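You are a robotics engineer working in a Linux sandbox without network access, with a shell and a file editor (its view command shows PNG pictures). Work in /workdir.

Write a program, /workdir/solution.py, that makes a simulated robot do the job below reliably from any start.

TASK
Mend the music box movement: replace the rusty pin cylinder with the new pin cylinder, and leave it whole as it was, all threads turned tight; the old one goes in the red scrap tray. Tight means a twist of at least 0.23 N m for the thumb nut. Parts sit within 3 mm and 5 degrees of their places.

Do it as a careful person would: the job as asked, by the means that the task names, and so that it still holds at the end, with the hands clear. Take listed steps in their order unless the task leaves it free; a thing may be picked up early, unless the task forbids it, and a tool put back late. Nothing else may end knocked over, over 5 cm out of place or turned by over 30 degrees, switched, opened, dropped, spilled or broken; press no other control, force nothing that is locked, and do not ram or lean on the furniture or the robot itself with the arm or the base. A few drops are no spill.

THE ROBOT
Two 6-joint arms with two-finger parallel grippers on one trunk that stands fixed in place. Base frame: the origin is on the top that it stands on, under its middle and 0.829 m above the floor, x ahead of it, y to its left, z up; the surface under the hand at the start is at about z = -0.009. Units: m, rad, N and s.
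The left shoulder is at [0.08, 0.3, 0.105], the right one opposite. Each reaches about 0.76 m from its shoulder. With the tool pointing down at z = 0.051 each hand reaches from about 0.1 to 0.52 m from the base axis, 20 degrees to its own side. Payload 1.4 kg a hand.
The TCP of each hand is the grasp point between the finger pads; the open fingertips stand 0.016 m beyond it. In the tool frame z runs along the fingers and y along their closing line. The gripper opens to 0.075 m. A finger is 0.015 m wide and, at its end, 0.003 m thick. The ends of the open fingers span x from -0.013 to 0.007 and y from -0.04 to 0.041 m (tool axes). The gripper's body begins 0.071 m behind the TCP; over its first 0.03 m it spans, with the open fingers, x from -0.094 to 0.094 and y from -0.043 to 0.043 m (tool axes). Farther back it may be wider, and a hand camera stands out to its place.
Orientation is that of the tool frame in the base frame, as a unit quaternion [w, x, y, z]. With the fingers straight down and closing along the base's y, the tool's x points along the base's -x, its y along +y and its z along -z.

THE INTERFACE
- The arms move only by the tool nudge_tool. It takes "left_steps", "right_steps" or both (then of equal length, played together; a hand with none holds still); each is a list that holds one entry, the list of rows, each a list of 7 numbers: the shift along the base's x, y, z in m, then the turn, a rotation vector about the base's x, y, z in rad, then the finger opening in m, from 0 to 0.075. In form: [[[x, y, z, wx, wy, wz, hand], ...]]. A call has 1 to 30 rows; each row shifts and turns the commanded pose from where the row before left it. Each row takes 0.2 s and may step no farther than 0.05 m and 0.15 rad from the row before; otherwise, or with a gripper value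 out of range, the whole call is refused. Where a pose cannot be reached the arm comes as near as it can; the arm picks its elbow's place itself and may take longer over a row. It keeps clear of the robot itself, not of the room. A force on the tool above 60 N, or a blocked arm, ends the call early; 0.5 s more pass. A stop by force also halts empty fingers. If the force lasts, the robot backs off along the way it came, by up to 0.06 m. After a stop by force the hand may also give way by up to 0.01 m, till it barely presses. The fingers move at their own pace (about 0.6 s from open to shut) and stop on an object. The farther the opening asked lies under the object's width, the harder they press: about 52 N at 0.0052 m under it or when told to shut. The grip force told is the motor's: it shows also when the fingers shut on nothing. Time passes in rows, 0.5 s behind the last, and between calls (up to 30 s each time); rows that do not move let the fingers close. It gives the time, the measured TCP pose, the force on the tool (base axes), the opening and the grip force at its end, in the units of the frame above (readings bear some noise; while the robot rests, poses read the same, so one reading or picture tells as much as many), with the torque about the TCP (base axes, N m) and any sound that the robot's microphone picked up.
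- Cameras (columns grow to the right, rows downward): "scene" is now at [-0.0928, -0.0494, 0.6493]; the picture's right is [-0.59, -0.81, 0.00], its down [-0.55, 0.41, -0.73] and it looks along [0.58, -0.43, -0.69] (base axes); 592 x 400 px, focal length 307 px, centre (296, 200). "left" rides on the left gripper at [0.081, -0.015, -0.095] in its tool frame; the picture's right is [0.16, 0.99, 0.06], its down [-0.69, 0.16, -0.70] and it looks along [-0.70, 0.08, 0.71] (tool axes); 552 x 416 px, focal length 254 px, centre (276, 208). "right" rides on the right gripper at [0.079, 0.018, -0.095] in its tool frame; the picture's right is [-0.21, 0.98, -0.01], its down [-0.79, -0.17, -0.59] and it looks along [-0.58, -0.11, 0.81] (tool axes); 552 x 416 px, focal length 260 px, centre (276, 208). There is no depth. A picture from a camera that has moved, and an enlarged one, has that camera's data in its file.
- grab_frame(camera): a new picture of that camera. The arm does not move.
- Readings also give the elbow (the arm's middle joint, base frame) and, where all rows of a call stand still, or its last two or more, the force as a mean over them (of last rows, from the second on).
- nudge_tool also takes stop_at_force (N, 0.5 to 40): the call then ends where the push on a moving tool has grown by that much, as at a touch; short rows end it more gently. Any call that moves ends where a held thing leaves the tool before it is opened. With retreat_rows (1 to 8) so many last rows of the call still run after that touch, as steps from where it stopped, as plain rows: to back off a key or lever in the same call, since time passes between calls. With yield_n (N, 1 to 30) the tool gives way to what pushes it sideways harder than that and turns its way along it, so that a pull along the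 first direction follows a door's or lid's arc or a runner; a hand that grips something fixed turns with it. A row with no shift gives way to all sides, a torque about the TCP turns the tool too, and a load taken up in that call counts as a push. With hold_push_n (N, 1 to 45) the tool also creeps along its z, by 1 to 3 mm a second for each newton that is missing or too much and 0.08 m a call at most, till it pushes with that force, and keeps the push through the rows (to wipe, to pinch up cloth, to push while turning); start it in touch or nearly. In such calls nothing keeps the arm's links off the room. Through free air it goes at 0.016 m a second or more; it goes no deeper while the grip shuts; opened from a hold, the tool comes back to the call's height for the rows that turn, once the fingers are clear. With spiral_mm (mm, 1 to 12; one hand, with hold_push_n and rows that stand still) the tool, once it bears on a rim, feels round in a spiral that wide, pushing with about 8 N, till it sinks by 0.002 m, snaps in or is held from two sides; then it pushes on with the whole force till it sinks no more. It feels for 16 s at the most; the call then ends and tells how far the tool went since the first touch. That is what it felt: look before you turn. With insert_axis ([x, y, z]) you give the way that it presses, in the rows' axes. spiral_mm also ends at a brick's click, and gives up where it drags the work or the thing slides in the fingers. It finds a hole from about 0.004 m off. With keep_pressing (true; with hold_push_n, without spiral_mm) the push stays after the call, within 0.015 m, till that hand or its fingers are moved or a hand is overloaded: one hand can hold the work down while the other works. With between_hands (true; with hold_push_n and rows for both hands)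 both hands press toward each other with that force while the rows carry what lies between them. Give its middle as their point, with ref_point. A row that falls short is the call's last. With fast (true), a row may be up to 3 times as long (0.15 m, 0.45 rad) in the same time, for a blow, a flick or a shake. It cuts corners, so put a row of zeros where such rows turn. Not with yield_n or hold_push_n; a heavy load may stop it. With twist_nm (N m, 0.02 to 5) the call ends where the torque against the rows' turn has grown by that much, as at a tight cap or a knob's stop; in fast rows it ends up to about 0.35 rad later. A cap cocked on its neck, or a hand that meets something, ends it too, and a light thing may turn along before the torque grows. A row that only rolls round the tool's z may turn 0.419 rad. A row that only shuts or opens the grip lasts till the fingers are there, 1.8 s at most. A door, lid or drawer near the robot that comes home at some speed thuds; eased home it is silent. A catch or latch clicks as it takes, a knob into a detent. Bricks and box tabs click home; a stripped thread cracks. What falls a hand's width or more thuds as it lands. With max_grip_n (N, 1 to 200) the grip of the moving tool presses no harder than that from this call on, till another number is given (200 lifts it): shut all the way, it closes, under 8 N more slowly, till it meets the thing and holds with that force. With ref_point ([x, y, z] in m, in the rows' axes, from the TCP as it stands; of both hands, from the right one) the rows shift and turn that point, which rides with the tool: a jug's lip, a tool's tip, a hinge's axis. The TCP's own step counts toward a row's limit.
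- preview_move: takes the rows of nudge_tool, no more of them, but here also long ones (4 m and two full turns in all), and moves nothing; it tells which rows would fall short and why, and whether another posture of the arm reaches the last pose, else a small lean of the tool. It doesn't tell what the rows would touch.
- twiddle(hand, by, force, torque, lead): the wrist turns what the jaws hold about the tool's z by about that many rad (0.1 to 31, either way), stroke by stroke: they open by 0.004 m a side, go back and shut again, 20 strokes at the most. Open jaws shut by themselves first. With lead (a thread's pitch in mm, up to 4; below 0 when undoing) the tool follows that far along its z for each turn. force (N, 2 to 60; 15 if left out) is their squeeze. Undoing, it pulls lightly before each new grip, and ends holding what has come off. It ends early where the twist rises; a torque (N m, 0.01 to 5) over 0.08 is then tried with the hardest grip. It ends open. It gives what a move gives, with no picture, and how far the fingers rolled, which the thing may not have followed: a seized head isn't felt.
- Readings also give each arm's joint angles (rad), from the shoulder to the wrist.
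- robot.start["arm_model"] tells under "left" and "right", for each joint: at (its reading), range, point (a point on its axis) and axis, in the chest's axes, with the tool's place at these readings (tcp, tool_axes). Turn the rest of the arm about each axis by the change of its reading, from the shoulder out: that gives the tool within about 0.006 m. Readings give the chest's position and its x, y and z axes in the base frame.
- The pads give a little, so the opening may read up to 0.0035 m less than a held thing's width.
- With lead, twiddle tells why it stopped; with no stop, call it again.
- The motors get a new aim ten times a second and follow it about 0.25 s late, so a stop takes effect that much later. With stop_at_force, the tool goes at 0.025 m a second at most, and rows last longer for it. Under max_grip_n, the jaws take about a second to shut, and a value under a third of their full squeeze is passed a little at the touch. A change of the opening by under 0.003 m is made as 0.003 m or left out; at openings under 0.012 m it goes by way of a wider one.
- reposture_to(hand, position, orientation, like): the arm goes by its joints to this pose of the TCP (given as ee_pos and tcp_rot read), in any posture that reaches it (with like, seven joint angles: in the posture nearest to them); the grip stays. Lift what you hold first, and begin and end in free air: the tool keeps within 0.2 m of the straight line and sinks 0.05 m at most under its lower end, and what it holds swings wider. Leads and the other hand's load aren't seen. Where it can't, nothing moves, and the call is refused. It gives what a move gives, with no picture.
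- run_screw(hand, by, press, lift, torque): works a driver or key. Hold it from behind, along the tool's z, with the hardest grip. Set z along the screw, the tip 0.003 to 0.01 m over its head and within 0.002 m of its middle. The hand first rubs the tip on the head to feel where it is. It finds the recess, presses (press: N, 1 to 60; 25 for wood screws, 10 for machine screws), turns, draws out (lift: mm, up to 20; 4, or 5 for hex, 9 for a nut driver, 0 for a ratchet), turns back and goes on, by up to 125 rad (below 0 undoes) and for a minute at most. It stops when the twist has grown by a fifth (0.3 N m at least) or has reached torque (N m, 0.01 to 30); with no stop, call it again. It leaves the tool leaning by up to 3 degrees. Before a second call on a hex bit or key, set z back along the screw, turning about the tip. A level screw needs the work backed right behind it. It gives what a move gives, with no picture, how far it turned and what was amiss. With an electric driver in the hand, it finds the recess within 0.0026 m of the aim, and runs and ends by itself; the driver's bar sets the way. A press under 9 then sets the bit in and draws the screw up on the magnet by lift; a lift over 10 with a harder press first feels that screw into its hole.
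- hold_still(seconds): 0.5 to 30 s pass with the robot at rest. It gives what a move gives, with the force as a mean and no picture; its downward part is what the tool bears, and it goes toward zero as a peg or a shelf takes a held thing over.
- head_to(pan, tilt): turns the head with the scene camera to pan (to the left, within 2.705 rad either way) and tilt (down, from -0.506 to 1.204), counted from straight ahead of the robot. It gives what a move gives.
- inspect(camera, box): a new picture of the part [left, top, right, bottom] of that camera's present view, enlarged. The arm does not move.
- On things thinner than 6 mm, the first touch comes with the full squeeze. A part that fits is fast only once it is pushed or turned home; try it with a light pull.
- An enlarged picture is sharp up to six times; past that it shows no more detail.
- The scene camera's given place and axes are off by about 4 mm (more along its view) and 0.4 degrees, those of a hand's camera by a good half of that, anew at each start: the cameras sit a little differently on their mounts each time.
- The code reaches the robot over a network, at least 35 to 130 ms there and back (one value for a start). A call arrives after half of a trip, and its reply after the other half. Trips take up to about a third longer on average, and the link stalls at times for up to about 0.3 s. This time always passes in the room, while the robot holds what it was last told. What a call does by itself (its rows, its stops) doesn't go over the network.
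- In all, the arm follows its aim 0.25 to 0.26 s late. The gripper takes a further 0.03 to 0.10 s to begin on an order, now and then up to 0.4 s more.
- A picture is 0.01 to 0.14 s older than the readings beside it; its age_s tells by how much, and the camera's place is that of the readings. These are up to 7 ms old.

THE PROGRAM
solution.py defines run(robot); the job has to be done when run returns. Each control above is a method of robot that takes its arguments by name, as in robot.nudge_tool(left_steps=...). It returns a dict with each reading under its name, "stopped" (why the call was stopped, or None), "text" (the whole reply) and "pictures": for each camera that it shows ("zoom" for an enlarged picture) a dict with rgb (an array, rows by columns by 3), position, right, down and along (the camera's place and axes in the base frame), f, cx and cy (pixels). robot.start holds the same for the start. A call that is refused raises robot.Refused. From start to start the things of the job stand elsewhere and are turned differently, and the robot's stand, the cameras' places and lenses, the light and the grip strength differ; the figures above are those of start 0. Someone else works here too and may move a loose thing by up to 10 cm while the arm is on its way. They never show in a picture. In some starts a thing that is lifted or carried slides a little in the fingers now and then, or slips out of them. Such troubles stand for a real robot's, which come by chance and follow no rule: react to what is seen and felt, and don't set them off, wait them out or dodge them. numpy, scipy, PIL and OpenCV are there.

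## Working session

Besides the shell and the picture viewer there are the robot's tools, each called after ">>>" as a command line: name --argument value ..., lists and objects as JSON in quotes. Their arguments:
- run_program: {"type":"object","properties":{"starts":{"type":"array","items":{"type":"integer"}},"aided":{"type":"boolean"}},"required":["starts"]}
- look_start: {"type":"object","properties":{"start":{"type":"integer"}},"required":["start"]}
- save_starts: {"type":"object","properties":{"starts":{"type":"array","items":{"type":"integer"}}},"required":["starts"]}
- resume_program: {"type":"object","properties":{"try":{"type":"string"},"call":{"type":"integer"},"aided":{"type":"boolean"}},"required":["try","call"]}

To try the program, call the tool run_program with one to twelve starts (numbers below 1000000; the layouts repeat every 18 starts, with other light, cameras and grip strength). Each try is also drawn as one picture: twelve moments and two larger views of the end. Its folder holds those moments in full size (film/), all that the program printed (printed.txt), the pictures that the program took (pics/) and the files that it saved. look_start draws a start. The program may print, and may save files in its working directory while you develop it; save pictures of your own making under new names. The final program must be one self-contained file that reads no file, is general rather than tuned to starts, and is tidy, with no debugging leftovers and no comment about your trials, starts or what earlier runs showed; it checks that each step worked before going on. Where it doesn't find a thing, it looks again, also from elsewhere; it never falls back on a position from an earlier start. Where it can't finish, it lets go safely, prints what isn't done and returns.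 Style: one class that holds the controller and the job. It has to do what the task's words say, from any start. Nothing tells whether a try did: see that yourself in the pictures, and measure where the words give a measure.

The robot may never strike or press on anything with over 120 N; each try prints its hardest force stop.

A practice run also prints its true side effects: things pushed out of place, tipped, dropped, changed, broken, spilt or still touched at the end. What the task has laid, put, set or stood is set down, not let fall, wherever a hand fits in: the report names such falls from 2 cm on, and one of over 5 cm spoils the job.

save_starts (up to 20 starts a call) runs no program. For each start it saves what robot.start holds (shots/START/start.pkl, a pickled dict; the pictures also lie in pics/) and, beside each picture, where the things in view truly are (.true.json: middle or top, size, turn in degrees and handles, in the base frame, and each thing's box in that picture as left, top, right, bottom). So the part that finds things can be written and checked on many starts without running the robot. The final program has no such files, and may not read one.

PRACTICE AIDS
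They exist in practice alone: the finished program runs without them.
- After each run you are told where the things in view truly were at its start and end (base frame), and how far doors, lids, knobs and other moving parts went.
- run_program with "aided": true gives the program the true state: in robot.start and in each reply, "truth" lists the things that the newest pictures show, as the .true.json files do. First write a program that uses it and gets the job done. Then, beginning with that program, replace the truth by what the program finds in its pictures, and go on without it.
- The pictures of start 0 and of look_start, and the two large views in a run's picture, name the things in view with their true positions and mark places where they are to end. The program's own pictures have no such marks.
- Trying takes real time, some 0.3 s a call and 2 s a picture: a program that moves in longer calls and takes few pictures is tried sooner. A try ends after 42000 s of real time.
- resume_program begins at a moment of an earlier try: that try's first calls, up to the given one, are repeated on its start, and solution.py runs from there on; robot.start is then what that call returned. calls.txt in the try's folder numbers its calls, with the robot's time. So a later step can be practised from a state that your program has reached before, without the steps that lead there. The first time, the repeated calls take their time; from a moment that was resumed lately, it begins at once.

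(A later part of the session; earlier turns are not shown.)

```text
truly, at the start (base frame, m): new pin cylinder middle [0.366, -0.299, 0.025], turned -92.0 degrees; bearing keeper middle [0.388, -0.102, 0.06], turned -89.0 degrees; thumb nut middle [0.378, -0.038, 0.062], turned -40.0 degrees; thumb nut middle [0.38, -0.166, 0.06], turned -89.0 degrees; rusty pin cylinder middle [0.379, -0.102, 0.046], turned -89.0 degrees; red scrap tray top [0.269, -0.292, 0.006], turned -92.0 degrees; hair dryer switch middle [0.381, 0.335, 0.042], turned to -0.0 degrees (shut 0.0, open 50.0); hair dryer middle [0.362, 0.303, 0.03], turned -92.0 degrees; hot roller middle [0.39, 0.392, 0.024], turned 88.0 degrees; roller heater lid middle [0.55, 0.28, 0.096], turned to -0.0 degrees (shut 0.0, open 95.0); roller heater switch middle [0.478, 0.208, 0.022], turned to -0.0 degrees (shut 0.0, open 50.0); red scrap tray middle [0.269, -0.292, 0.01], turned -92.0 degrees; nail lamp button middle [0.552, -0.21, 0.103], slid to -0.0 (shut 0.0, open 0.003); curling wand cord middle [0.54, -0.381, 0.043]; repair board middle [0.323, -0.176, 0.012], turned -92.0 degrees; roller heater middle [0.551, 0.28, 0.029], turned -92.0 degrees
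truly, at the end (base frame, m): new pin cylinder middle [0.367, -0.299, 0.025], turned -92.0 degrees; bearing keeper middle [0.389, -0.103, 0.06], turned -89.0 degrees; thumb nut middle [0.378, -0.039, 0.062], turned -40.0 degrees; thumb nut middle [0.259, -0.111, 0.008], turned 31.0 degrees; rusty pin cylinder middle [0.379, -0.103, 0.046], turned -89.0 degrees; red scrap tray top [0.27, -0.293, 0.006], turned -92.0 degrees; hair dryer switch middle [0.381, 0.335, 0.042], turned to -0.0 degrees (shut 0.0, open 50.0); hair dryer middle [0.362, 0.303, 0.03], turned -92.0 degrees; hot roller middle [0.39, 0.392, 0.024], turned 88.0 degrees; red scrap tray middle [0.27, -0.293, 0.01], turned -92.0 degrees; roller heater lid middle [0.55, 0.28, 0.096], turned to -0.0 degrees (shut 0.0, open 95.0); roller heater switch middle [0.478, 0.208, 0.022], turned to -0.0 degrees (shut 0.0, open 50.0); repair board middle [0.323, -0.176, 0.012], turned -92.0 degrees; roller heater middle [0.551, 0.28, 0.029], turned -92.0 degrees; curling wand switch middle [0.272, -0.454, 0.039], turned to -0.0 degrees (shut 0.0, open 50.0); cleaner start button middle [0.468, 0.479, 0.019], slid to -0.0 (shut 0.0, open 0.003)
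truly, parts that move: hair dryer switch turns from 0 (shut) to 50 (open) degrees: -0 at the start, -0 to -0 on the way, -0 at the end; roller heater lid turns from 0 (shut) to 95 (open) degrees: -0 at the start, -0 to -0 on the way, -0 at the end; roller heater switch turns from 0 (shut) to 50 (open) degrees: -0 at the start, -0 to -0 on the way, -0 at the end; nail lamp button slides from 0 (shut) to 3 (open) mm: -0 at the start, -0 to -0 on the way, -0 at the end; wax heat dial turns from 0 (shut) to 140 (open) degrees: 0 at the start, 0 to 0 on the way, 0 at the end; cleaner start button slides from 0 (shut) to 3 (open) mm: -0 at the start, -0 to -0 on the way, -0 at the end; curling wand switch turns from 0 (shut) to 50 (open) degrees: -0 at the start, -0 to -0 on the way, -0 at the end
Stopped because row 1 steps farther than a row can; nothing moved. Not done: take off the key side nut, take off the far side nut, take off the keeper, scrap the rusty cylinder, put in the new cylinder, put in the keeper, screw on the far side nut, screw on the key side nut, scrap the rusty cylinder, inspect work the movement.

start 24: the program ran to its end; ended at 129 s after 77 calls; force stops 0; side effects: none; picture: runs/025_start24/film.png
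truly, at the start (base frame, m): new pin cylinder middle [0.306, -0.371, 0.024], turned -101.0 degrees; bearing keeper middle [0.357, -0.177, 0.056], turned -97.0 degrees; thumb nut middle [0.356, -0.115, 0.058], turned 25.0 degrees; thumb nut middle [0.341, -0.236, 0.058], turned -151.0 degrees; rusty pin cylinder middle [0.349, -0.176, 0.043], turned -97.0 degrees; red scrap tray top [0.216, -0.351, 0.006], turned -101.0 degrees; hair dryer switch middle [0.417, 0.248, 0.042], turned to -0.0 degrees (shut 0.0, open 50.0); hair dryer middle [0.394, 0.219, 0.03], turned -101.0 degrees; nail lamp button middle [0.504, -0.317, 0.103], slid to -0.0 (shut 0.0, open 0.003); hot roller middle [0.435, 0.302, 0.024], turned 79.0 degrees; nail lamp middle [0.495, -0.259, 0.047], turned -101.0 degrees; music box movement middle [0.344, -0.175, 0.032], turned -97.0 degrees; repair board middle [0.283, -0.249, 0.011], turned -101.0 degrees; roller heater switch middle [0.494, 0.108, 0.022], turned to -0.0 degrees (shut 0.0, open 50.0); roller heater lid middle [0.577, 0.168, 0.096], turned to -0.0 degrees (shut 0.0, open 95.0); toothbrush charger middle [0.485, -0.441, 0.011], turned -101.0 degrees
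truly, at the end (base frame, m): new pin cylinder middle [0.306, -0.371, 0.024], turned -101.0 degrees; bearing keeper middle [0.358, -0.177, 0.056], turned -97.0 degrees; thumb nut middle [0.356, -0.115, 0.058], turned 25.0 degrees; thumb nut middle [0.283, -0.281, 0.008], turned -27.0 degrees; rusty pin cylinder middle [0.349, -0.176, 0.043], turned -97.0 degrees; red scrap tray top [0.216, -0.351, 0.006], turned -101.0 degrees; hair dryer switch middle [0.417, 0.248, 0.042], turned to -0.0 degrees (shut 0.0, open 50.0); hair dryer middle [0.394, 0.219, 0.03], turned -101.0 degrees; hot roller middle [0.435, 0.302, 0.024], turned 79.0 degrees; repair board middle [0.283, -0.249, 0.011], turned -101.0 degrees; music box movement middle [0.344, -0.175, 0.032], turned -97.0 degrees; red scrap tray middle [0.216, -0.351, 0.009], turned -101.0 degrees; roller heater switch middle [0.494, 0.108, 0.022], turned to -0.0 degrees (shut 0.0, open 50.0); nail lamp button middle [0.504, -0.317, 0.103], slid to -0.0 (shut 0.0, open 0.003); roller heater lid middle [0.577, 0.168, 0.096], turned to -0.0 degrees (shut 0.0, open 95.0); nail lamp middle [0.495, -0.259, 0.047], turned -101.0 degrees
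truly, parts that move: hair dryer switch turns from 0 (shut) to 50 (open) degrees: -0 at the start, -0 to -0 on the way, -0 at the end; nail lamp button slides from 0 (shut) to 3 (open) mm: -0 at the start, -0 to -0 on the way, -0 at the end; roller heater switch turns from 0 (shut) to 50 (open) degrees: -0 at the start, -0 to -0 on the way, -0 at the end; roller heater lid turns from 0 (shut) to 95 (open) degrees: -0 at the start, -0 to -0 on the way, -0 at the end; wax heat dial turns from 0 (shut) to 140 (open) degrees: 0 at the start, 0 to 0 on the way, 0 at the end; cleaner start button slides from 0 (shut) to 3 (open) mm: -0 at the start, -0 to -0 on the way, -0 at the end
Stopped because row 1 steps farther than a row can; nothing moved. Not done: take off the key side nut, take off the far side nut, take off the keeper, scrap the rusty cylinder, put in the new cylinder, put in the keeper, screw on the far side nut, screw on the key side nut, scrap the rusty cylinder, inspect work the movement.

start 25: the program ran to its end; ended at 131 s after 75 calls; force stops 0; side effects: none; picture: runs/025_start25/film.png
truly, at the start (base frame, m): new pin cylinder middle [0.335, -0.4, 0.03], turned -92.0 degrees; bearing keeper middle [0.343, -0.2, 0.064], turned -92.0 degrees; thumb nut middle [0.336, -0.137, 0.065], turned -171.0 degrees; thumb nut middle [0.333, -0.263, 0.065], turned -92.0 degrees; rusty pin cylinder middle [0.334, -0.2, 0.05], turned -92.0 degrees; hot roller middle [0.363, 0.298, 0.03], turned 106.0 degrees; hair dryer switch middle [0.344, 0.232, 0.047], turned to -0.0 degrees (shut 0.0, open 50.0); nail lamp button middle [0.52, -0.311, 0.108], slid to -0.0 (shut 0.0, open 0.003); cleaner start button middle [0.429, 0.376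, 0.025], slid to -0.0 (shut 0.0, open 0.003); nail lamp middle [0.502, -0.256, 0.052], turned -92.0 degrees; music box movement middle [0.329, -0.2, 0.039], turned -92.0 degrees; hair dryer middle [0.325, 0.199, 0.035], turned -92.0 degrees; repair board middle [0.291, -0.28, 0.017], turned -92.0 degrees; roller heater lid middle [0.514, 0.179, 0.101], turned to -0.0 degrees (shut 0.0, open 95.0); ultrasonic cleaner lid middle [0.502, 0.424, 0.099], turned to -0.0 degrees (shut 0.0, open 100.0); hair dryer cord middle [0.566, 0.324, 0.055]
truly, at the end (base frame, m): new pin cylinder middle [0.335, -0.4, 0.03], turned -92.0 degrees; bearing keeper middle [0.339, -0.203, 0.064], turned -93.0 degrees; thumb nut middle [0.334, -0.14, 0.065], turned -172.0 degrees; thumb nut middle [0.235, -0.309, 0.013], turned 43.0 degrees; rusty pin cylinder middle [0.33, -0.202, 0.05], turned -93.0 degrees; red scrap tray top [0.24, -0.405, 0.011], turned -91.0 degrees; hot roller middle [0.363, 0.298, 0.03], turned 106.0 degrees; hair dryer switch middle [0.344, 0.232, 0.047], turned to -0.0 degrees (shut 0.0, open 50.0); cleaner start button middle [0.429, 0.376, 0.025], slid to -0.0 (shut 0.0, open 0.003); repair board middle [0.291, -0.28, 0.017], turned -92.0 degrees; music box movement middle [0.325, -0.202, 0.039], turned -93.0 degrees; hair dryer middle [0.325, 0.199, 0.035], turned -92.0 degrees; roller heater lid middle [0.514, 0.179, 0.101], turned to -0.0 degrees (shut 0.0, open 95.0); ultrasonic cleaner lid middle [0.502, 0.424, 0.099], turned to -0.0 degrees (shut 0.0, open 100.0); hair dryer cord middle [0.566, 0.324, 0.055]; ultrasonic cleaner middle [0.498, 0.424, 0.047], turned -92.0 degrees
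truly, parts that move: hair dryer switch turns from 0 (shut) to 50 (open) degrees: -0 at the start, -0 to -0 on the way, -0 at the end; nail lamp button slides from 0 (shut) to 3 (open) mm: -0 at the start, -0 to -0 on the way, -0 at the end; cleaner start button slides from 0 (shut) to 3 (open) mm: -0 at the start, -0 to -0 on the way, -0 at the end; roller heater lid turns from 0 (shut) to 95 (open) degrees: -0 at the start, -0 to -0 on the way, -0 at the end; ultrasonic cleaner lid turns from 0 (shut) to 100 (open) degrees: -0 at the start, -0 to -0 on the way, -0 at the end; wax heat dial turns from 0 (shut) to 140 (open) degrees: 0 at the start, 0 to 0 on the way, 0 at the end
Stopped because row 1 steps farther than a row can; nothing moved. Not done: take off the key side nut, take off the far side nut, take off the keeper, scrap the rusty cylinder, put in the new cylinder, put in the keeper, screw on the far side nut, screw on the key side nut, scrap the rusty cylinder, inspect work the movement.

start 26: the program ran to its end; ended at 195 s after 105 calls; force stops 0; side effects: music bed was pushed out of place; picture: runs/025_start26/film.png
truly, at the start (base frame, m): new pin cylinder middle [0.423, -0.278, 0.027], turned -76.0 degrees; bearing keeper middle [0.387, -0.098, 0.061], turned -77.0 degrees; thumb nut middle [0.364, -0.039, 0.064], turned 22.0 degrees; thumb nut middle [0.392, -0.162, 0.064], turned -101.0 degrees; rusty pin cylinder middle [0.378, -0.1, 0.047], turned -77.0 degrees; red scrap tray top [0.33, -0.299, 0.008], turned -76.0 degrees; roller heater lid middle [0.437, 0.328, 0.098], turned to -0.0 degrees (shut 0.0, open 95.0); roller heater switch middle [0.388, 0.238, 0.025], turned to -0.0 degrees (shut 0.0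, open 50.0); roller heater middle [0.438, 0.328, 0.032], turned -76.0 degrees; red scrap tray middle [0.33, -0.299, 0.012], turned -76.0 degrees; hair dryer switch middle [0.259, 0.333, 0.044], turned to -0.0 degrees (shut 0.0, open 50.0); repair board middle [0.348, -0.174, 0.014], turned -76.0 degrees; curling wand switch middle [0.377, -0.455, 0.041], turned to -0.0 degrees (shut 0.0, open 50.0); hot roller middle [0.252, 0.39, 0.027], turned 104.0 degrees; hair dryer middle [0.25, 0.296, 0.032], turned -76.0 degrees; hair dryer cord middle [0.448, 0.481, 0.052]
truly, at the end (base frame, m): new pin cylinder middle [0.423, -0.278, 0.027], turned -76.0 degrees; bearing keeper middle [0.302, -0.147, 0.061], turned 0.0 degrees; thumb nut middle [0.257, -0.087, 0.01], turned -133.0 degrees; rusty pin cylinder middle [0.302, -0.156, 0.047], turned 0.0 degrees; red scrap tray top [0.33, -0.299, 0.008], turned -76.0 degrees; roller heater lid middle [0.437, 0.328, 0.098], turned to -0.0 degrees (shut 0.0, open 95.0); roller heater switch middle [0.388, 0.238, 0.025], turned to -0.0 degrees (shut 0.0, open 50.0); roller heater middle [0.438, 0.328, 0.032], turned -76.0 degrees; red scrap tray middle [0.33, -0.299, 0.012], turned -76.0 degrees; music box movement middle [0.302, -0.162, 0.036], turned 0.0 degrees; repair board middle [0.348, -0.174, 0.014], turned -76.0 degrees; hair dryer middle [0.25, 0.296, 0.032], turned -76.0 degrees; curling wand switch middle [0.377, -0.455, 0.041], turned to -0.0 degrees (shut 0.0, open 50.0); hair dryer cord middle [0.448, 0.481, 0.052]; wax warmer cord middle [0.59, 0.208, 0.08]; wax heat dial middle [0.398, 0.086, 0.037], turned to 0.0 degrees (shut 0.0, open 140.0)
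truly, parts that move: roller heater lid turns from 0 (shut) to 95 (open) degrees: -0 at the start, -0 to -0 on the way, -0 at the end; roller heater switch turns from 0 (shut) to 50 (open) degrees: -0 at the start, -0 to -0 on the way, -0 at the end; hair dryer switch turns from 0 (shut) to 50 (open) degrees: -0 at the start, -0 to -0 on the way, -0 at the end; curling wand switch turns from 0 (shut) to 50 (open) degrees: -0 at the start, -0 to -0 on the way, -0 at the end; nail lamp button slides from 0 (shut) to 3 (open) mm: -0 at the start, -0 to -0 on the way, -0 at the end; wax heat dial turns from 0 (shut) to 140 (open) degrees: 0 at the start, 0 to 0 on the way, 0 at the end
Looking again: the key side nut is not where it was.
Stopped because row 1 steps farther than a row can; nothing moved. Not done: take off the key side nut, take off the far side nut, take off the keeper, scrap the rusty cylinder, put in the new cylinder, put in the keeper, screw on the far side nut, screw on the key side nut, scrap the rusty cylinder, inspect work the movement.

start 27: the program ran to its end; ended at 141 s after 86 calls; force stops 0; side effects: none; picture: runs/025_start27/film.png
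truly, at the start (base frame, m): new pin cylinder middle [0.381, -0.374, 0.026], turned -86.0 degrees; bearing keeper middle [0.369, -0.173, 0.06], turned -86.0 degrees; thumb nut middle [0.356, -0.111, 0.063], turned -55.0 degrees; thumb nut middle [0.364, -0.237, 0.062], turned 139.0 degrees; rusty pin cylinder middle [0.36, -0.174, 0.046], turned -86.0 degrees; red scrap tray top [0.285, -0.378, 0.007], turned -86.0 degrees; hair dryer switch middle [0.326, 0.256, 0.043], turned to -0.0 degrees (shut 0.0, open 50.0); hot roller middle [0.33, 0.314, 0.025], turned 94.0 degrees; roller heater lid middle [0.501, 0.22, 0.097], turned to -0.0 degrees (shut 0.0, open 95.0); repair board middle [0.324, -0.258, 0.013], turned -86.0 degrees; cleaner start button middle [0.397, 0.409, 0.02], slid to -0.0 (shut 0.0, open 0.003); hair dryer middle [0.312, 0.222, 0.031], turned -86.0 degrees; nail lamp button middle [0.556, -0.267, 0.104], slid to -0.0 (shut 0.0, open 0.003); roller heater middle [0.502, 0.22, 0.03], turned -86.0 degrees; music box movement middle [0.355, -0.174, 0.034], turned -86.0 degrees; hair dryer cord middle [0.539, 0.369, 0.051]
truly, at the end (base frame, m): new pin cylinder middle [0.381, -0.374, 0.026], turned -86.0 degrees; bearing keeper middle [0.382, -0.178, 0.06], turned -75.0 degrees; thumb nut middle [0.357, -0.12, 0.063], turned -44.0 degrees; thumb nut middle [0.309, -0.289, 0.009], turned -82.0 degrees; rusty pin cylinder middle [0.373, -0.181, 0.046], turned -75.0 degrees; red scrap tray top [0.284, -0.382, 0.007], turned -87.0 degrees; hair dryer switch middle [0.326, 0.256, 0.043], turned to -0.0 degrees (shut 0.0, open 50.0); hot roller middle [0.33, 0.314, 0.025], turned 94.0 degrees; roller heater lid middle [0.501, 0.22, 0.097],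 turned to -0.0 degrees (shut 0.0, open 95.0); repair board middle [0.325, -0.258, 0.013], turned -86.0 degrees; cleaner start button middle [0.397, 0.409, 0.02], slid to -0.0 (shut 0.0, open 0.003); hair dryer middle [0.312, 0.222, 0.031], turned -86.0 degrees; roller heater middle [0.502, 0.22, 0.03], turned -86.0 degrees; red scrap tray middle [0.284, -0.382, 0.011], turned -87.0 degrees; hair dryer cord middle [0.539, 0.369, 0.051]; music box movement middle [0.368, -0.183, 0.034], turned -75.0 degrees
truly, parts that move: hair dryer switch turns from 0 (shut) to 50 (open) degrees: -0 at the start, -0 to -0 on the way, -0 at the end; roller heater lid turns from 0 (shut) to 95 (open) degrees: -0 at the start, -0 to -0 on the way, -0 at the end; cleaner start button slides from 0 (shut) to 3 (open) mm: -0 at the start, -0 to -0 on the way, -0 at the end; nail lamp button slides from 0 (shut) to 3 (open) mm: -0 at the start, -0 to -0 on the way, -0 at the end; ultrasonic cleaner lid turns from 0 (shut) to 100 (open) degrees: -0 at the start, -0 to -0 on the way, -0 at the end; roller heater switch turns from 0 (shut) to 50 (open) degrees: -0 at the start, -0 to -0 on the way, -0 at the end
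Stopped because row 1 steps farther than a row can; nothing moved. Not done: take off the key side nut, take off the far side nut, take off the keeper, scrap the rusty cylinder, put in the new cylinder, put in the keeper, screw on the far side nut, screw on the key side nut, scrap the rusty cylinder, inspect work the movement.

start 28: the program ran to its end; ended at 131 s after 76 calls; force stops 0; side effects: none; picture: runs/025_start28/film.png
truly, at the start (base frame, m): new pin cylinder middle [0.391, -0.331, 0.03], turned -83.0 degrees; bearing keeper middle [0.377, -0.137, 0.065], turned -77.0 degrees; thumb nut middle [0.354, -0.076, 0.068], turned 161.0 degrees; thumb nut middle [0.382, -0.203, 0.066], turned -77.0 degrees; rusty pin cylinder middle [0.368, -0.139, 0.051], turned -77.0 degrees; red scrap tray top [0.292, -0.341, 0.011], turned -83.0 degrees; roller heater lid middle [0.473, 0.273, 0.1], turned to -0.0 degrees (shut 0.0, open 95.0); roller heater middle [0.474, 0.273, 0.034], turned -83.0 degrees; roller heater switch middle [0.414, 0.19, 0.027], turned to -0.0 degrees (shut 0.0, open 50.0); hot roller middle [0.297, 0.356, 0.029], turned 97.0 degrees; repair board middle [0.326, -0.215, 0.016], turned -83.0 degrees; red scrap tray middle [0.292, -0.341, 0.015], turned -83.0 degrees; hair dryer middle [0.284, 0.264, 0.034], turned -83.0 degrees; nail lamp button middle [0.557, -0.21, 0.108], slid to -0.0 (shut 0.0, open 0.003); hair dryer cord middle [0.502, 0.424, 0.054]; music box movement middle [0.363, -0.141, 0.039], turned -77.0 degrees
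truly, at the end (base frame, m): new pin cylinder middle [0.391, -0.331, 0.03], turned -83.0 degrees; bearing keeper middle [0.378, -0.138, 0.065], turned -77.0 degrees; thumb nut middle [0.354, -0.076, 0.068], turned 161.0 degrees; thumb nut middle [0.249, -0.171, 0.013], turned 66.0 degrees; rusty pin cylinder middle [0.368, -0.14, 0.051], turned -77.0 degrees; red scrap tray top [0.292, -0.341, 0.011], turned -83.0 degrees; roller heater lid middle [0.473, 0.273, 0.1], turned to -0.0 degrees (shut 0.0, open 95.0); roller heater middle [0.474, 0.273, 0.034], turned -83.0 degrees; red scrap tray middle [0.292, -0.341, 0.015], turned -83.0 degrees; roller heater switch middle [0.414, 0.19, 0.027], turned to -0.0 degrees (shut 0.0, open 50.0); hot roller middle [0.297, 0.356, 0.029], turned 97.0 degrees; repair board middle [0.326, -0.215, 0.016], turned -83.0 degrees; hair dryer middle [0.284, 0.264, 0.034], turned -83.0 degrees; hair dryer cord middle [0.502, 0.424, 0.054]; cleaner start button middle [0.358, 0.455, 0.024], slid to -0.0 (shut 0.0, open 0.003); music box movement middle [0.363, -0.141, 0.039], turned -77.0 degrees
truly, parts that move: roller heater lid turns from 0 (shut) to 95 (open) degrees: -0 at the start, -0 to -0 on the way, -0 at the end; roller heater switch turns from 0 (shut) to 50 (open) degrees: -0 at the start, -0 to -0 on the way, -0 at the end; nail lamp button slides from 0 (shut) to 3 (open) mm: -0 at the start, -0 to -0 on the way, -0 at the end; hair dryer switch turns from 0 (shut) to 50 (open) degrees: -0 at the start, -0 to -0 on the way, -0 at the end; cleaner start button slides from 0 (shut) to 3 (open) mm: -0 at the start, -0 to -0 on the way, -0 at the end; ultrasonic cleaner lid turns from 0 (shut) to 100 (open) degrees: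 -0 at the start, -0 to -0 on the way, -0 at the end
Stopped because row 1 steps farther than a row can; nothing moved. Not done: take off the key side nut, take off the far side nut, take off the keeper, scrap the rusty cylinder, put in the new cylinder, put in the keeper, screw on the far side nut, screw on the key side nut, scrap the rusty cylinder, inspect work the movement.

start 30: the program ran to its end; ended at 145 s after 83 calls; force stops 0; side effects: none; picture: runs/025_start30/film.png
truly, at the start (base frame, m): new pin cylinder middle [0.343, -0.371, 0.029], turned -95.0 degrees; bearing keeper middle [0.375, -0.146, 0.063], turned -99.0 degrees; thumb nut middle [0.376, -0.082, 0.064], turned -99.0 degrees; thumb nut middle [0.357, -0.207, 0.065], turned -14.0 degrees; rusty pin cylinder middle [0.366, -0.145, 0.049], turned -99.0 degrees; red scrap tray top [0.247, -0.359, 0.009], turned -95.0 degrees; hair dryer switch middle [0.389, 0.261, 0.045], turned to -0.0 degrees (shut 0.0, open 50.0); hot roller middle [0.402, 0.317, 0.028], turned 85.0 degrees; hair dryer middle [0.369, 0.23, 0.034], turned -95.0 degrees; nail lamp button middle [0.533, -0.292, 0.107], slid to -0.0 (shut 0.0, open 0.003); repair board middle [0.306, -0.246, 0.015], turned -95.0 degrees; nail lamp middle [0.518, -0.235, 0.05], turned -95.0 degrees; roller heater lid middle [0.556, 0.198, 0.099], turned to -0.0 degrees (shut 0.0, open 95.0); music box movement middle [0.361, -0.144, 0.037], turned -99.0 degrees; red scrap tray middle [0.247, -0.359, 0.013], turned -95.0 degrees; roller heater switch middle [0.48, 0.129, 0.026], turned to -0.0 degrees (shut 0.0, open 50.0)
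truly, at the end (base frame, m): new pin cylinder middle [0.343, -0.371, 0.029], turned -95.0 degrees; bearing keeper middle [0.376, -0.146, 0.063], turned -98.0 degrees; thumb nut middle [0.376, -0.082, 0.064], turned -98.0 degrees; thumb nut middle [0.296, -0.264, 0.012], turned 106.0 degrees; rusty pin cylinder middle [0.367, -0.145, 0.049], turned -98.0 degrees; red scrap tray top [0.247, -0.359, 0.009], turned -95.0 degrees; hair dryer switch middle [0.389, 0.261, 0.045], turned to -0.0 degrees (shut 0.0, open 50.0); hot roller middle [0.402, 0.317, 0.028], turned 85.0 degrees; hair dryer middle [0.369, 0.23, 0.034], turned -95.0 degrees; repair board middle [0.306, -0.247, 0.015], turned -95.0 degrees; red scrap tray middle [0.247, -0.359, 0.013], turned -95.0 degrees; roller heater lid middle [0.556, 0.198, 0.099], turned to -0.0 degrees (shut 0.0, open 95.0); music box movement middle [0.361, -0.144, 0.037], turned -98.0 degrees; roller heater switch middle [0.48, 0.129, 0.026], turned to -0.0 degrees (shut 0.0, open 50.0); roller heater middle [0.557, 0.198, 0.033], turned -95.0 degrees; nail lamp button middle [0.533, -0.292, 0.107], slid to -0.0 (shut 0.0, open 0.003)
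truly, parts that move: hair dryer switch turns from 0 (shut) to 50 (open) degrees: -0 at the start, -0 to -0 on the way, -0 at the end; nail lamp button slides from 0 (shut) to 3 (open) mm: -0 at the start, -0 to -0 on the way, -0 at the end; roller heater lid turns from 0 (shut) to 95 (open) degrees: -0 at the start, -0 to -0 on the way, -0 at the end; roller heater switch turns from 0 (shut) to 50 (open) degrees: -0 at the start, -0 to -0 on the way, -0 at the end; wax heat dial turns from 0 (shut) to 140 (open) degrees: 0 at the start, 0 to 0 on the way, 0 at the end; ultrasonic cleaner lid turns from 0 (shut) to 100 (open) degrees: -0 at the start, -0 to -0 on the way, -0 at the end
Stopped because row 1 steps farther than a row can; nothing moved. Not done: take off the key side nut, take off the far side nut, take off the keeper, scrap the rusty cylinder, put in the new cylinder, put in the keeper, screw on the far side nut, screw on the key side nut, scrap the rusty cylinder, inspect work the movement.

start 32: the program ran to its end; ended at 143 s after 79 calls; force stops 0; side effects: none; picture: runs/025_start32/film.png
truly, at the start (base frame, m): new pin cylinder middle [0.392, -0.378, 0.032], turned -86.0 degrees; bearing keeper middle [0.388, -0.157, 0.067], turned -88.0 degrees; thumb nut middle [0.377, -0.092, 0.068], turned -175.0 degrees; thumb nut middle [0.381, -0.223, 0.068], turned -88.0 degrees; rusty pin cylinder middle [0.379, -0.157, 0.052], turned -88.0 degrees; red scrap tray top [0.292, -0.381, 0.012], turned -86.0 degrees; hair dryer switch middle [0.34, 0.257, 0.047], turned to -0.0 degrees (shut 0.0, open 50.0); hot roller middle [0.344, 0.315, 0.03], turned 94.0 degrees; repair board middle [0.334, -0.257, 0.018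], turned -86.0 degrees; roller heater lid middle [0.514, 0.22, 0.101], turned to -0.0 degrees (shut 0.0, open 95.0); hair dryer middle [0.325, 0.223, 0.036], turned -86.0 degrees; cleaner start button middle [0.412, 0.409, 0.025], slid to -0.0 (shut 0.0, open 0.003); roller heater middle [0.515, 0.22, 0.035], turned -86.0 degrees; nail lamp button middle [0.565, -0.268, 0.109], slid to -0.0 (shut 0.0, open 0.003); music box movement middle [0.374, -0.157, 0.04], turned -88.0 degrees; red scrap tray middle [0.292, -0.381, 0.016], turned -86.0 degrees
truly, at the end (base frame, m): new pin cylinder middle [0.391, -0.378, 0.032], turned -86.0 degrees; bearing keeper middle [0.389, -0.158, 0.067], turned -88.0 degrees; thumb nut middle [0.377, -0.092, 0.068], turned -175.0 degrees; thumb nut middle [0.347, -0.287, 0.014], turned 48.0 degrees; rusty pin cylinder middle [0.379, -0.158, 0.052], turned -88.0 degrees; red scrap tray top [0.292, -0.381, 0.012], turned -86.0 degrees; hair dryer switch middle [0.34, 0.257, 0.047], turned to -0.0 degrees (shut 0.0, open 50.0); hot roller middle [0.344, 0.315, 0.03], turned 94.0 degrees; roller heater lid middle [0.514, 0.22, 0.101], turned to -0.0 degrees (shut 0.0, open 95.0); repair board middle [0.334, -0.257, 0.018], turned -86.0 degrees; hair dryer middle [0.325, 0.223, 0.036], turned -86.0 degrees; cleaner start button middle [0.412, 0.409, 0.025], slid to -0.0 (shut 0.0, open 0.003); red scrap tray middle [0.292, -0.381, 0.016], turned -86.0 degrees; roller heater middle [0.515, 0.22, 0.035], turned -86.0 degrees; music box movement middle [0.374, -0.158, 0.04], turned -88.0 degrees; roller heater switch middle [0.449, 0.141, 0.028], turned to -0.0 degrees (shut 0.0, open 50.0)
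truly, parts that move: hair dryer switch turns from 0 (shut) to 50 (open) degrees: -0 at the start, -0 to -0 on the way, -0 at the end; roller heater lid turns from 0 (shut) to 95 (open) degrees: -0 at the start, -0 to -0 on the way, -0 at the end; cleaner start button slides from 0 (shut) to 3 (open) mm: -0 at the start, -0 to -0 on the way, -0 at the end; nail lamp button slides from 0 (shut) to 3 (open) mm: -0 at the start, -0 to -0 on the way, -0 at the end; wax heat dial turns from 0 (shut) to 140 (open) degrees: 0 at the start, 0 to 0 on the way, 0 at the end; roller heater switch turns from 0 (shut) to 50 (open) degrees: -0 at the start, -0 to -0 on the way, -0 at the end
Stopped because row 1 steps farther than a row can; nothing moved. Not done: take off the key side nut, take off the far side nut, take off the keeper, scrap the rusty cylinder, put in the new cylinder, put in the keeper, screw on the far side nut, screw on the key side nut, scrap the rusty cylinder, inspect work the movement.

start 34: the program ran to its end; ended at 130 s after 76 calls; force stops 0; side effects: none; picture: runs/025_start34/film.png
truly, at the start (base frame, m): new pin cylinder middle [0.42, -0.215, 0.025], turned -79.0 degrees; bearing keeper middle [0.387, -0.003, 0.058], turned -86.0 degrees; thumb nut middle [0.373, 0.057, 0.06], turned -60.0 degrees; thumb nut middle [0.383, -0.065, 0.059], turned 19.0 degrees; rusty pin cylinder middle [0.378, -0.004, 0.045], turned -86.0 degrees; red scrap tray top [0.328, -0.23, 0.007], turned -79.0 degrees; roller heater switch middle [0.415, 0.3, 0.023], turned to -0.0 degrees (shut 0.0, open 50.0); roller heater lid middle [0.469, 0.387, 0.097], turned to -0.0 degrees (shut 0.0, open 95.0); curling wand switch middle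 [0.366, -0.392, 0.04], turned to -0.0 degrees (shut 0.0, open 50.0); red scrap tray middle [0.328, -0.23, 0.01], turned -79.0 degrees; roller heater middle [0.47, 0.387, 0.03], turned -79.0 degrees; hair dryer switch middle [0.292, 0.401, 0.043], turned to -0.0 degrees (shut 0.0, open 50.0); wax heat dial middle [0.417, 0.147, 0.035], turned to 0.0 degrees (shut 0.0, open 140.0); wax warmer middle [0.503, 0.164, 0.033], turned -79.0 degrees; hair dryer middle [0.281, 0.366, 0.031], turned -79.0 degrees; rechargeable cell middle [0.497, -0.4, 0.004], turned -75.0 degrees
truly, at the end (base frame, m): new pin cylinder middle [0.42, -0.215, 0.025], turned -79.0 degrees; bearing keeper middle [0.386, -0.004, 0.058], turned -86.0 degrees; thumb nut middle [0.373, 0.057, 0.06], turned -60.0 degrees; thumb nut middle [0.304, -0.116, 0.009], turned 137.0 degrees; rusty pin cylinder middle [0.377, -0.004, 0.045], turned -86.0 degrees; red scrap tray top [0.328, -0.23, 0.007], turned -79.0 degrees; roller heater switch middle [0.415, 0.3, 0.023], turned to -0.0 degrees (shut 0.0, open 50.0); roller heater lid middle [0.469, 0.387, 0.097], turned to -0.0 degrees (shut 0.0, open 95.0); roller heater middle [0.47, 0.387, 0.03], turned -79.0 degrees; curling wand switch middle [0.366, -0.392, 0.04], turned to -0.0 degrees (shut 0.0, open 50.0); red scrap tray middle [0.328, -0.23, 0.01], turned -79.0 degrees; hair dryer switch middle [0.292, 0.401, 0.043], turned to -0.0 degrees (shut 0.0, open 50.0); wax heat dial middle [0.417, 0.147, 0.035], turned to 0.0 degrees (shut 0.0, open 140.0); wax warmer middle [0.503, 0.164, 0.033], turned -79.0 degrees; hair dryer middle [0.281, 0.366, 0.031], turned -79.0 degrees; curling wand middle [0.39, -0.489, 0.014], turned -79.0 degrees
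truly, parts that move: roller heater switch turns from 0 (shut) to 50 (open) degrees: -0 at the start, -0 to -0 on the way, -0 at the end; roller heater lid turns from 0 (shut) to 95 (open) degrees: -0 at the start, -0 to -0 on the way, -0 at the end; curling wand switch turns from 0 (shut) to 50 (open) degrees: -0 at the start, -0 to -0 on the way, -0 at the end; hair dryer switch turns from 0 (shut) to 50 (open) degrees: -0 at the start, -0 to -0 on the way, -0 at the end; wax heat dial turns from 0 (shut) to 140 (open) degrees: 0 at the start, 0 to 0 on the way, 0 at the end; nail lamp button slides from 0 (shut) to 3 (open) mm: -0 at the start, -0 to -0 on the way, -0 at the end
Stopped because row 1 steps farther than a row can; nothing moved. Not done: take off the key side nut, take off the far side nut, take off the keeper, scrap the rusty cylinder, put in the new cylinder, put in the keeper, screw on the far side nut, screw on the key side nut, scrap the rusty cylinder, inspect work the movement.
```

```bash
cd /workdir && ./lgs 025_start26 17 26 140; echo; ./lgs 025_start27 16 34 140; for r in 20 21 22 23 24 25 26 27 28 30 32 34; do ./lg 025_start$r | grep -m1 -A4 "max_g=200" | awk '{for(i=1;i<=NF;i++) if($i=="Mz") printf "%s F%s ",$(i+1),$(i-1)}'; ./lg 025_start$r | grep -m3 "n13 op0" | awk '{for(i=1;i<=NF;i++) if($i=="Mz") printf " %s ",$(i+1)}'; echo " :$r"; done
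```

```text
 #17 r=[0.1 0 -21.9] [0 0.1 0] n12 op38 -> [389.7 -157.1 77.2] [-1.8 -3.9 -86.7] F [1 0 -1] Mz -0.01 op 38.1 0 
#18 key side [-0.3 0.6 0.3] S0.70 hand [0.3 0.6 6.1]
 #19 r=[0.3 0.3 1.2] [0 0 0] n12 op38 -> [389.4 -157 78.1] [-1.8 -3.7 -86.6] F [1 0 0] Mz 0.03 op 38.1 0 
#20 key side [-0.3 0.3 -0.2] S0.70 hand [0.5 0.3 6.9]
 #21 g200 r=[0 0 -18] [0 0 0] n4 op0 -> [389.7 -156.5 77] [-1.4 -4.7 -86.6] F [3 0 10] Mz 0.04 op 22.1 58 
 #22 r=[0 0 0] [-3.1 1.4 45.7] n8 op0 -> [391.3 -157.6 74.8] [-0.5 -5 -42.3] F [-5 -3 3] Mz -0.09 op 22.1 58 
 #23 r=[0 0 18] [3.1 -1.4 -45.7] n4 op38 -> [390.6 -155.9 77.8] [-1.7 -3.4 -86] F [0 1 0] Mz 0.06 op 38.1 0 
#24 key side [0.4 -0.7 0.5] S0.73 hand [-1.2 -0.6 6.6]
 #25 g40 r=[-0.5 -0.8 1.6] [-15.3 7.1 228.6] n13 op0 -> [393.7 -150.1 82.5] [-0.4 -4.3 142.3] F [1 4 2] Mz -0.07 op 22.7 34 
 #26 r=[0 0 0] [15.3 -7.1 -228.6] n11 op38 -> [389.8 -157.6 79.1] [-2.1 -3.2 -85.9] F [5 2 1] Mz 0.06 op 37.8 0 

 #16 r=[4.9 -3.5 -6.1] [-0.1 -0.9 -0.8] n1 op38 -> [366.2 -237.9 100.5] [1.9 1.2 -103.9] F [2 1 2] Mz 0.02 op 38.0 0 
 #17 r=[0 0 -22] [0.1 0 0] n12 op38 -> [366.1 -237.8 78.1] [2.2 0.9 -104.1] F [-1 -1 -1] Mz 0.06 op 38.0 0 
#18 key side [-0.1 0.9 0.2] S0.79 hand [1 0.6 7.3]
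 #19 r=[0.4 0.5 0.6] [0 0 0] n12 op38 -> [367.3 -237.9 78.3] [2.2 0.9 -104.2] F [2 0 1] Mz 0.0 op 38.0 0 
#20 key side [0 -0.5 0] S0.79 hand [0.4 -0.2 7.8]
 #21 g200 r=[0 0 -18] [0 0 0] n4 op0 -> [366.7 -237.6 77.7] [2.4 0.6 -104.2] F [5 0 13] Mz 0.05 op 23.1 57 
 #22 r=[0 0 0] [0.7 -1.8 45.8] n8 op0 -> [365.8 -236.7 78.1] [3.2 0 -60.3] F [-1 0 10] Mz -0.06 op 23.1 58 
 #23 r=[0 0 18] [-0.7 1.8 -45.8] n4 op38 -> [367 -237.3 79.2] [2.5 1.1 -103.7] F [5 0 3] Mz 0.04 op 38.0 0 
#24 key side [-0.2 0 0] S0.77 hand [-0.8 0.2 8.1]
 #25 g40 r=[0 -0.5 0.6] [3.4 -8.8 229] n13 op0 -> [364.4 -239.7 75.3] [1.8 2.1 123.6] F [0 1 0] Mz -0.1 op 22.5 34 
 #26 r=[0 0 0] [-3.4 8.8 -229] n11 op38 -> [367.1 -238.4 78.3] [2.2 1.3 -104.1] F [6 1 0] Mz 0.05 op 37.4 0 
#27 key side [1.3 -1 0.7] S0.78 hand [0.1 1.3 6.6]
 #28 g40 r=[0.9 -0.1 1.7] [3.4 -8.8 229] n13 op0 -> [366.4 -238.9 76] [2 1.8 123.8] F [3 0 -2] Mz -0.06 op 23.1 35 
 #29 r=[0 0 0] [-3.4 8.8 -229] n11 op38 -> [368.2 -238.4 80.1] [2.3 1.5 -103.9] F [2 0 1] Mz 0.06 op 38.0 0 
#30 key side [3.1 0.9 0.6] S0.79 hand [0.9 2.9 8.2]
 #31 r=[3.3 0.2 -0.7] [0 0 -0.3] n12 op38 -> [370.8 -237.8 78.8] [2.3 1 -104.7] F [0 0 0] Mz -0.03 op 38.0 0 
#32 key side [-0.3 -0.7 -0.2] S0.80 hand [-0.9 0.4 7.1]
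 #33 g40 r=[0.1 -0.7 1.3] [3.7 -8.8 229] n13 op0 -> [369.6 -241.2 76.9] [1.4 2 123.7] F [1 1 -3] Mz -0.12 op 22.7 34 
 #34 r=[0 0 0] [-3.7 8.8 -229] n11 op38 -> [372.5 -239.9 81] [2.1 1.2 -104] F [2 1 -1] Mz 0.04 op 37.6 0 
0.05 F15] -0.09 F9] 0.08 F1] -0.11 F0]  -0.11  -0.03  -0.04  :20
0.05 F11] -0.08 F6] 0.04 F2] -0.11 F2]  -0.11  -0.07  -0.11  :21
-0.01 F10] -0.08 F6] 0.02 F0] -0.02 F0]  -0.02  -0.04  0.01  :22
-0.04 F11] -0.08 F5] 0.05 F0] -0.05 F-2]  -0.07  -0.08  -0.06  :23
-0.02 F13] -0.09 F11] 0.07 F1] 0.02 F-1]  -0.1  -0.07  -0.03  :24
0.05 F14] -0.13 F12] 0.07 F1] -0.02 F0]  0.0  -0.06  -0.05  :25
0.04 F10] -0.09 F3] 0.06 F0] -0.07 F2]  -0.07  -0.07  -0.06  :26
0.05 F13] -0.06 F10] 0.04 F3] -0.1 F0]  -0.1  -0.06  -0.12  :27
0.05 F12] -0.12 F6] 0.04 F1] 0.03 F0]  -0.08  -0.08  -0.03  :28
0.0 F12] -0.12 F8] 0.05 F0] -0.04 F3]  -0.04  -0.1  -0.11  :30
0.07 F12] -0.1 F10] 0.04 F1] -0.11 F1]  -0.11  -0.07  -0.1  :32
0.04 F9] -0.09 F4] 0.05 F0] 0.05 F-1]  -0.05  -0.08  -0.05  :34
```

```bash
cd /workdir && ./lgs 025_start26 27 44 140; echo; ./lgs 025_start27 35 56 140 | grep -v "op38 ->"
```

```text
#27 key side [0.1 0 0.8] S0.72 hand [0.4 0.3 6.8]
 #28 g40 r=[0.1 0.2 1.4] [-15.3 7.1 228.6] n13 op0 -> [392.6 -149.5 83.1] [-0.2 -3.9 142.4] F [0 1 1] Mz -0.07 op 22.1 34 
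 #29 r=[0 0 0] [15.3 -7.1 -228.6] n11 op38 -> [390.6 -156.8 81] [-2 -3.3 -86.2] F [5 2 2] Mz 0.05 op 38.1 0 
#30 key side [-0.9 -0.4 0.7] S0.74 hand [-0.6 -0.1 8.2]
 #31 g40 r=[-0.1 -0.5 0.5] [-15.3 7.1 228.6] n13 op0 -> [393.2 -150.3 85.1] [-0.5 -4.4 142.5] F [1 4 1] Mz -0.06 op 22.7 34 
 #32 r=[0 0 0] [15.3 -7.1 -228.6] n11 op38 -> [390 -157 81.5] [-2 -3.3 -86.1] F [4 2 1] Mz 0.0 op 37.8 0 
#33 key side [0.4 -0.1 0.5] S0.73 hand [-0.8 -0.4 8.3]
 #34 g40 r=[-0.3 -0.6 0.4] [-15.3 7.1 228.6] n13 op0 -> [393.1 -150.1 86] [-0.3 -4.3 142.1] F [3 1 2] Mz -0.07 op 22.1 33 
 #35 r=[0 0 0] [15.3 -7.1 -228.6] n11 op38 -> [389.1 -157.8 81.6] [-1.9 -3.6 -86.1] F [6 3 1] Mz 0.05 op 38.1 0 
#36 key side [0 0 0.5] S0.74 hand [0.1 0.8 7.3]
 #37 g40 r=[0.5 0 1.1] [-15.3 7.1 228.6] n13 op0 -> [392.7 -150.4 86.1] [-0.4 -4.3 142.5] F [4 5 2] Mz -0.05 op 22.7 34 
 #38 r=[0 0 0] [15.3 -7.1 -228.6] n11 op38 -> [390.3 -158.5 82.7] [-2.1 -3.4 -85.9] F [4 2 2] Mz 0.02 op 37.8 0 
#39 key side [-0.4 -0.2 0.4] S0.76 hand [0.5 -1 8]
 #40 g40 r=[-0.7 0.3 0.6] [-15.3 7.1 228.6] n13 op0 -> [392.2 -149.9 86.8] [0.1 -4 142.3] F [2 3 2] Mz -0.1 op 22.4 34 
 #41 r=[0 0 0] [15.3 -7.1 -228.6] n11 op38 -> [388.9 -158 83] [-2 -3.5 -85.8] F [7 3 2] Mz 0.03 op 38.4 0 
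#42 key side [0.6 0.1 0.9] S0.74 hand [-0.1 0.6 8]
 #43 g40 r=[0.4 -0.1 0.6] [-15.3 7.1 228.6] n13 op0 -> [392.1 -150.8 87.3] [-0.3 -4.1 142.4] F [1 2 1] Mz -0.04 op 22.7 34 
 #44 r=[0 0 0] [15.3 -7.1 -228.6] n11 op38 -> [389.3 -158.5 84] [-2.1 -3.4 -86] F [5 2 1] Mz 0.05 op 37.8 0 

#35 key side [1.9 -0.8 0.6] S0.79 hand [1 0.6 8.5]
 #36 g40 r=[0.5 0.5 0.3] [3.7 -8.8 229] n13 op0 -> [371 -239 78.2] [2.2 1.9 123.2] F [1 1 0] Mz -0.07 op 22.9 34 
#38 key side [3.2 -0.2 0.9] S0.78 hand [-1.1 4.1 8]
#40 key side [0.1 0.4 -0.2] S0.79 hand [0.5 1 8.7]
 #41 g40 r=[0.7 0.2 0.2] [3.4 -8.8 229] n13 op0 -> [374.8 -240.5 79.2] [1.9 2.1 123.3] F [1 1 1] Mz -0.1 op 22.9 35 
#43 key side [3.4 -1.4 1.1] S0.77 hand [-0.5 2.3 6.8]
#45 key side [-0.4 0.4 -0.4] S0.78 hand [1.5 -0.6 8.1]
 #46 g40 r=[-0.2 1.1 0.6] [3.6 -8.4 229] n13 op0 -> [376.8 -239.9 79.5] [2.1 2.4 123.2] F [2 1 0] Mz -0.08 op 22.3 34 
#48 key side [2.8 -0.6 0.8] S0.79 hand [-0.9 2.9 8]
#50 key side [0 0.1 -0.2] S0.81 hand [0 -0.1 8.5]
 #51 g40 r=[-0.1 0 0.4] [3.4 -8.8 229] n13 op0 -> [381.2 -241.3 80.3] [2 1.8 123.3] F [2 0 0] Mz -0.07 op 23.1 36 
#53 key side [3.6 -0.8 0.6] S0.82 hand [-0.5 3.3 8.3]
#55 key side [-0.2 0.3 0.1] S0.80 hand [1.7 -0.1 9.3]
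 #56 g40 r=[0.2 1.1 -0.2] [3.2 -8.7 229] n13 op0 -> [384.9 -241.1 81.6] [2 1.8 123.5] F [3 0 0] Mz -0.11 op 22.7 35 
```

```bash
cd /workdir && ./lgs 025_start26 45 72 140; for r in 20 21 22 23 24 25 26 27 28 30 32 34; do echo -n "$r: "; ./lg 025_start$r | grep -B1 "n13 op0" | grep -oE "side \[[^]]*\]" | tr -d '[]' | awk '{x+=$2;y+=$3} END{printf "%.1f %.1f ",x,y}'; ./lg 025_start$r | grep -E "^calib" ; done
```

```text
#45 key side [-0.8 -0.5 0.8] S0.78 hand [-0.2 0.2 7.9]
 #46 g40 r=[0.1 -0.1 0.7] [-15.3 7.1 228.6] n13 op0 -> [392.2 -150.9 88] [-0.3 -4.1 142.5] F [0 1 2] Mz -0.08 op 22.4 34 
 #47 r=[0 0 0] [15.3 -7.1 -228.6] n11 op38 -> [389.4 -158.9 84.3] [-2.1 -3.4 -86.1] F [4 3 1] Mz 0.03 op 38.4 0 
#48 key side [-0.1 0.1 0.5] S0.79 hand [0.1 -0.8 8]
 #49 g40 r=[-0.6 0 0.6] [-15.3 7.1 228.6] n13 op0 -> [392 -151.1 88.9] [-0.2 -4.3 142.4] F [4 5 2] Mz -0.04 op 22.7 35 
 #50 r=[0 0 0] [15.3 -7.1 -228.6] n11 op38 -> [388.8 -158 84.5] [-2.1 -3.4 -86] F [5 3 1] Mz 0.07 op 37.8 0 
#51 key side [-0.4 -0.3 0.3] S0.77 hand [-0.6 0.2 7.9]
 #52 g40 r=[0.1 -0.4 0.7] [-15.3 7.1 228.6] n13 op0 -> [399.8 -151.6 85.4] [0.2 -6.6 44.4] F [-1 -1 -1] Mz -0.05 op 0.0 44  8 the held thing
 #53 r=[0 0 0] [0 0 0] n1 op38 -> [402.4 -151.2 85.4] [0.4 -7.1 44.2] F [1 -1 0] Mz 0.04 op 38.1 0 
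#54 key side [-7.9 -0.5 -1.6] S0.77 hand [17.5 4.5 7.7]
 #55 r=[-13.4 -7.2 -1] [12.9 -0.3 -130.6] n19 op38 -> [392.4 -167.6 83.3] [-3.4 -5.5 -87.7] F [-3 -3 -1] Mz 0.06 op 37.8 0 
 #56 r=[-8.4 2.5 -0.3] [0.3 1.1 0.4] n12 op38 -> [389.4 -166.9 83.8] [-3.5 -5.7 -87.6] F [3 -3 1] Mz 0.05 op 37.8 0 
 #57 r=[-3 3 -0.1] [0.7 0.9 0.3] n12 op38 -> [387.1 -166.3 83.2] [-3.1 -4.7 -87.5] F [-1 -2 -1] Mz -0.01 op 37.8 0 
#58 key side [5.7 0.8 -2.3] S0.13 hand [7.8 -1.2 10.1]
LookupError: the key side nut is not where it was
 #59 r=[-36.3 61.4 35.1] [-10.1 5.6 124.9] n11 op70 -> [337.9 -93.8 120] [-4.4 -3 38.2] F [-3 -4 -2] Mz -0.05 op 70.0 0 
#60 movement [-5.6 14.7 -1.6] [-0.2 0.2 -1.1] S0.27 hand [-38.4 1.8 114]
movement [-9.2 12.2 -0.4] [0.5 0.5 -6.7] S0.65 hand [-33.9 1.7 113]
#61 key side [0.1 -0.2 3.4] [0 -0.3 0] S0.78 hand [-0.4 -58.5 48.3]
 #62 r=[22.7 -44.9 -5.3] [6 -5.4 -122.2] n10 op38 -> [361.1 -137 112.2] [1.9 -1 -82.4] F [6 2 2] Mz 0.07 op 37.8 0 
#63 movement [1.4 -3.6 -0.8] [-0.2 -0.1 -0.3] S0.70 hand [43.3 7.2 108.8]
key side [-0.2 0 0.5] S0.83 hand [-16.1 6.8 35.1]
 #64 r=[-3.7 -5.3 -7.7] [-1.2 -0.5 -0.4] n1 op38 -> [355.8 -141 104.7] [1.4 -1.2 -82.9] F [4 2 2] Mz 0.04 op 37.8 0 
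 #65 r=[0.1 0 -22] [0 0 0] n12 op38 -> [356.1 -140.4 93.1] [2.4 -2.5 -83.1] F [2 0 6] Mz -0.01 op 37.8 0 
 #66 r=[3.1 -3 -2.8] [-1.7 -0.8 -0.8] n12 op38 -> [356.6 -140.7 92.7] [1.5 -2.6 -83.6] F [-2 0 5] Mz 0.0 op 37.8 0 
 #67 r=[3 -2.9 -2.8] [-1.3 -0.7 -0.5] n12 op38 -> [357.3 -141 92.6] [1 -3 -83.8] F [-3 -1 7] Mz -0.01 op 37.8 0 
#68 key side [0.6 -1.1 -1.2] S0.83 hand [-11.7 10 17]
 #69 r=[3.6 -4.1 -4.1] [-1 -0.4 -0.1] n12 op38 -> [358 -142.1 92.4] [0.8 -3.2 -83.5] F [-3 1 8] Mz 0.03 op 37.8 0 
 #70 r=[3 -3.1 -3] [-0.9 -0.4 -0.4] n12 op38 -> [359.5 -143.4 91.9] [0.5 -3.2 -83.6] F [-2 1 10] Mz 0.0 op 37.5 0 
 #71 r=[3 -3 -3] [-0.8 -0.3 -0.3] n12 op38 -> [360.3 -144.3 91.5] [0.1 -3.5 -83.7] F [-3 1 13] Mz 0.0 op 37.5 0 
#72 key side [1 -0.6 -0.4] S0.82 hand [-8.9 7.7 16.9]
20: 5.4 -2.3 21: 2.7 -1.2 22: -0.3 -1.2 23: 1.2 -1.5 24: -2.2 0.4 25: -3.1 -2.0 26: -1.1 -2.3 27: 4.7 -1.7 28: 0.7 -0.7 30: 0.7 -0.4 32: 1.3 -0.2 34: -1.4 -0.3 
```

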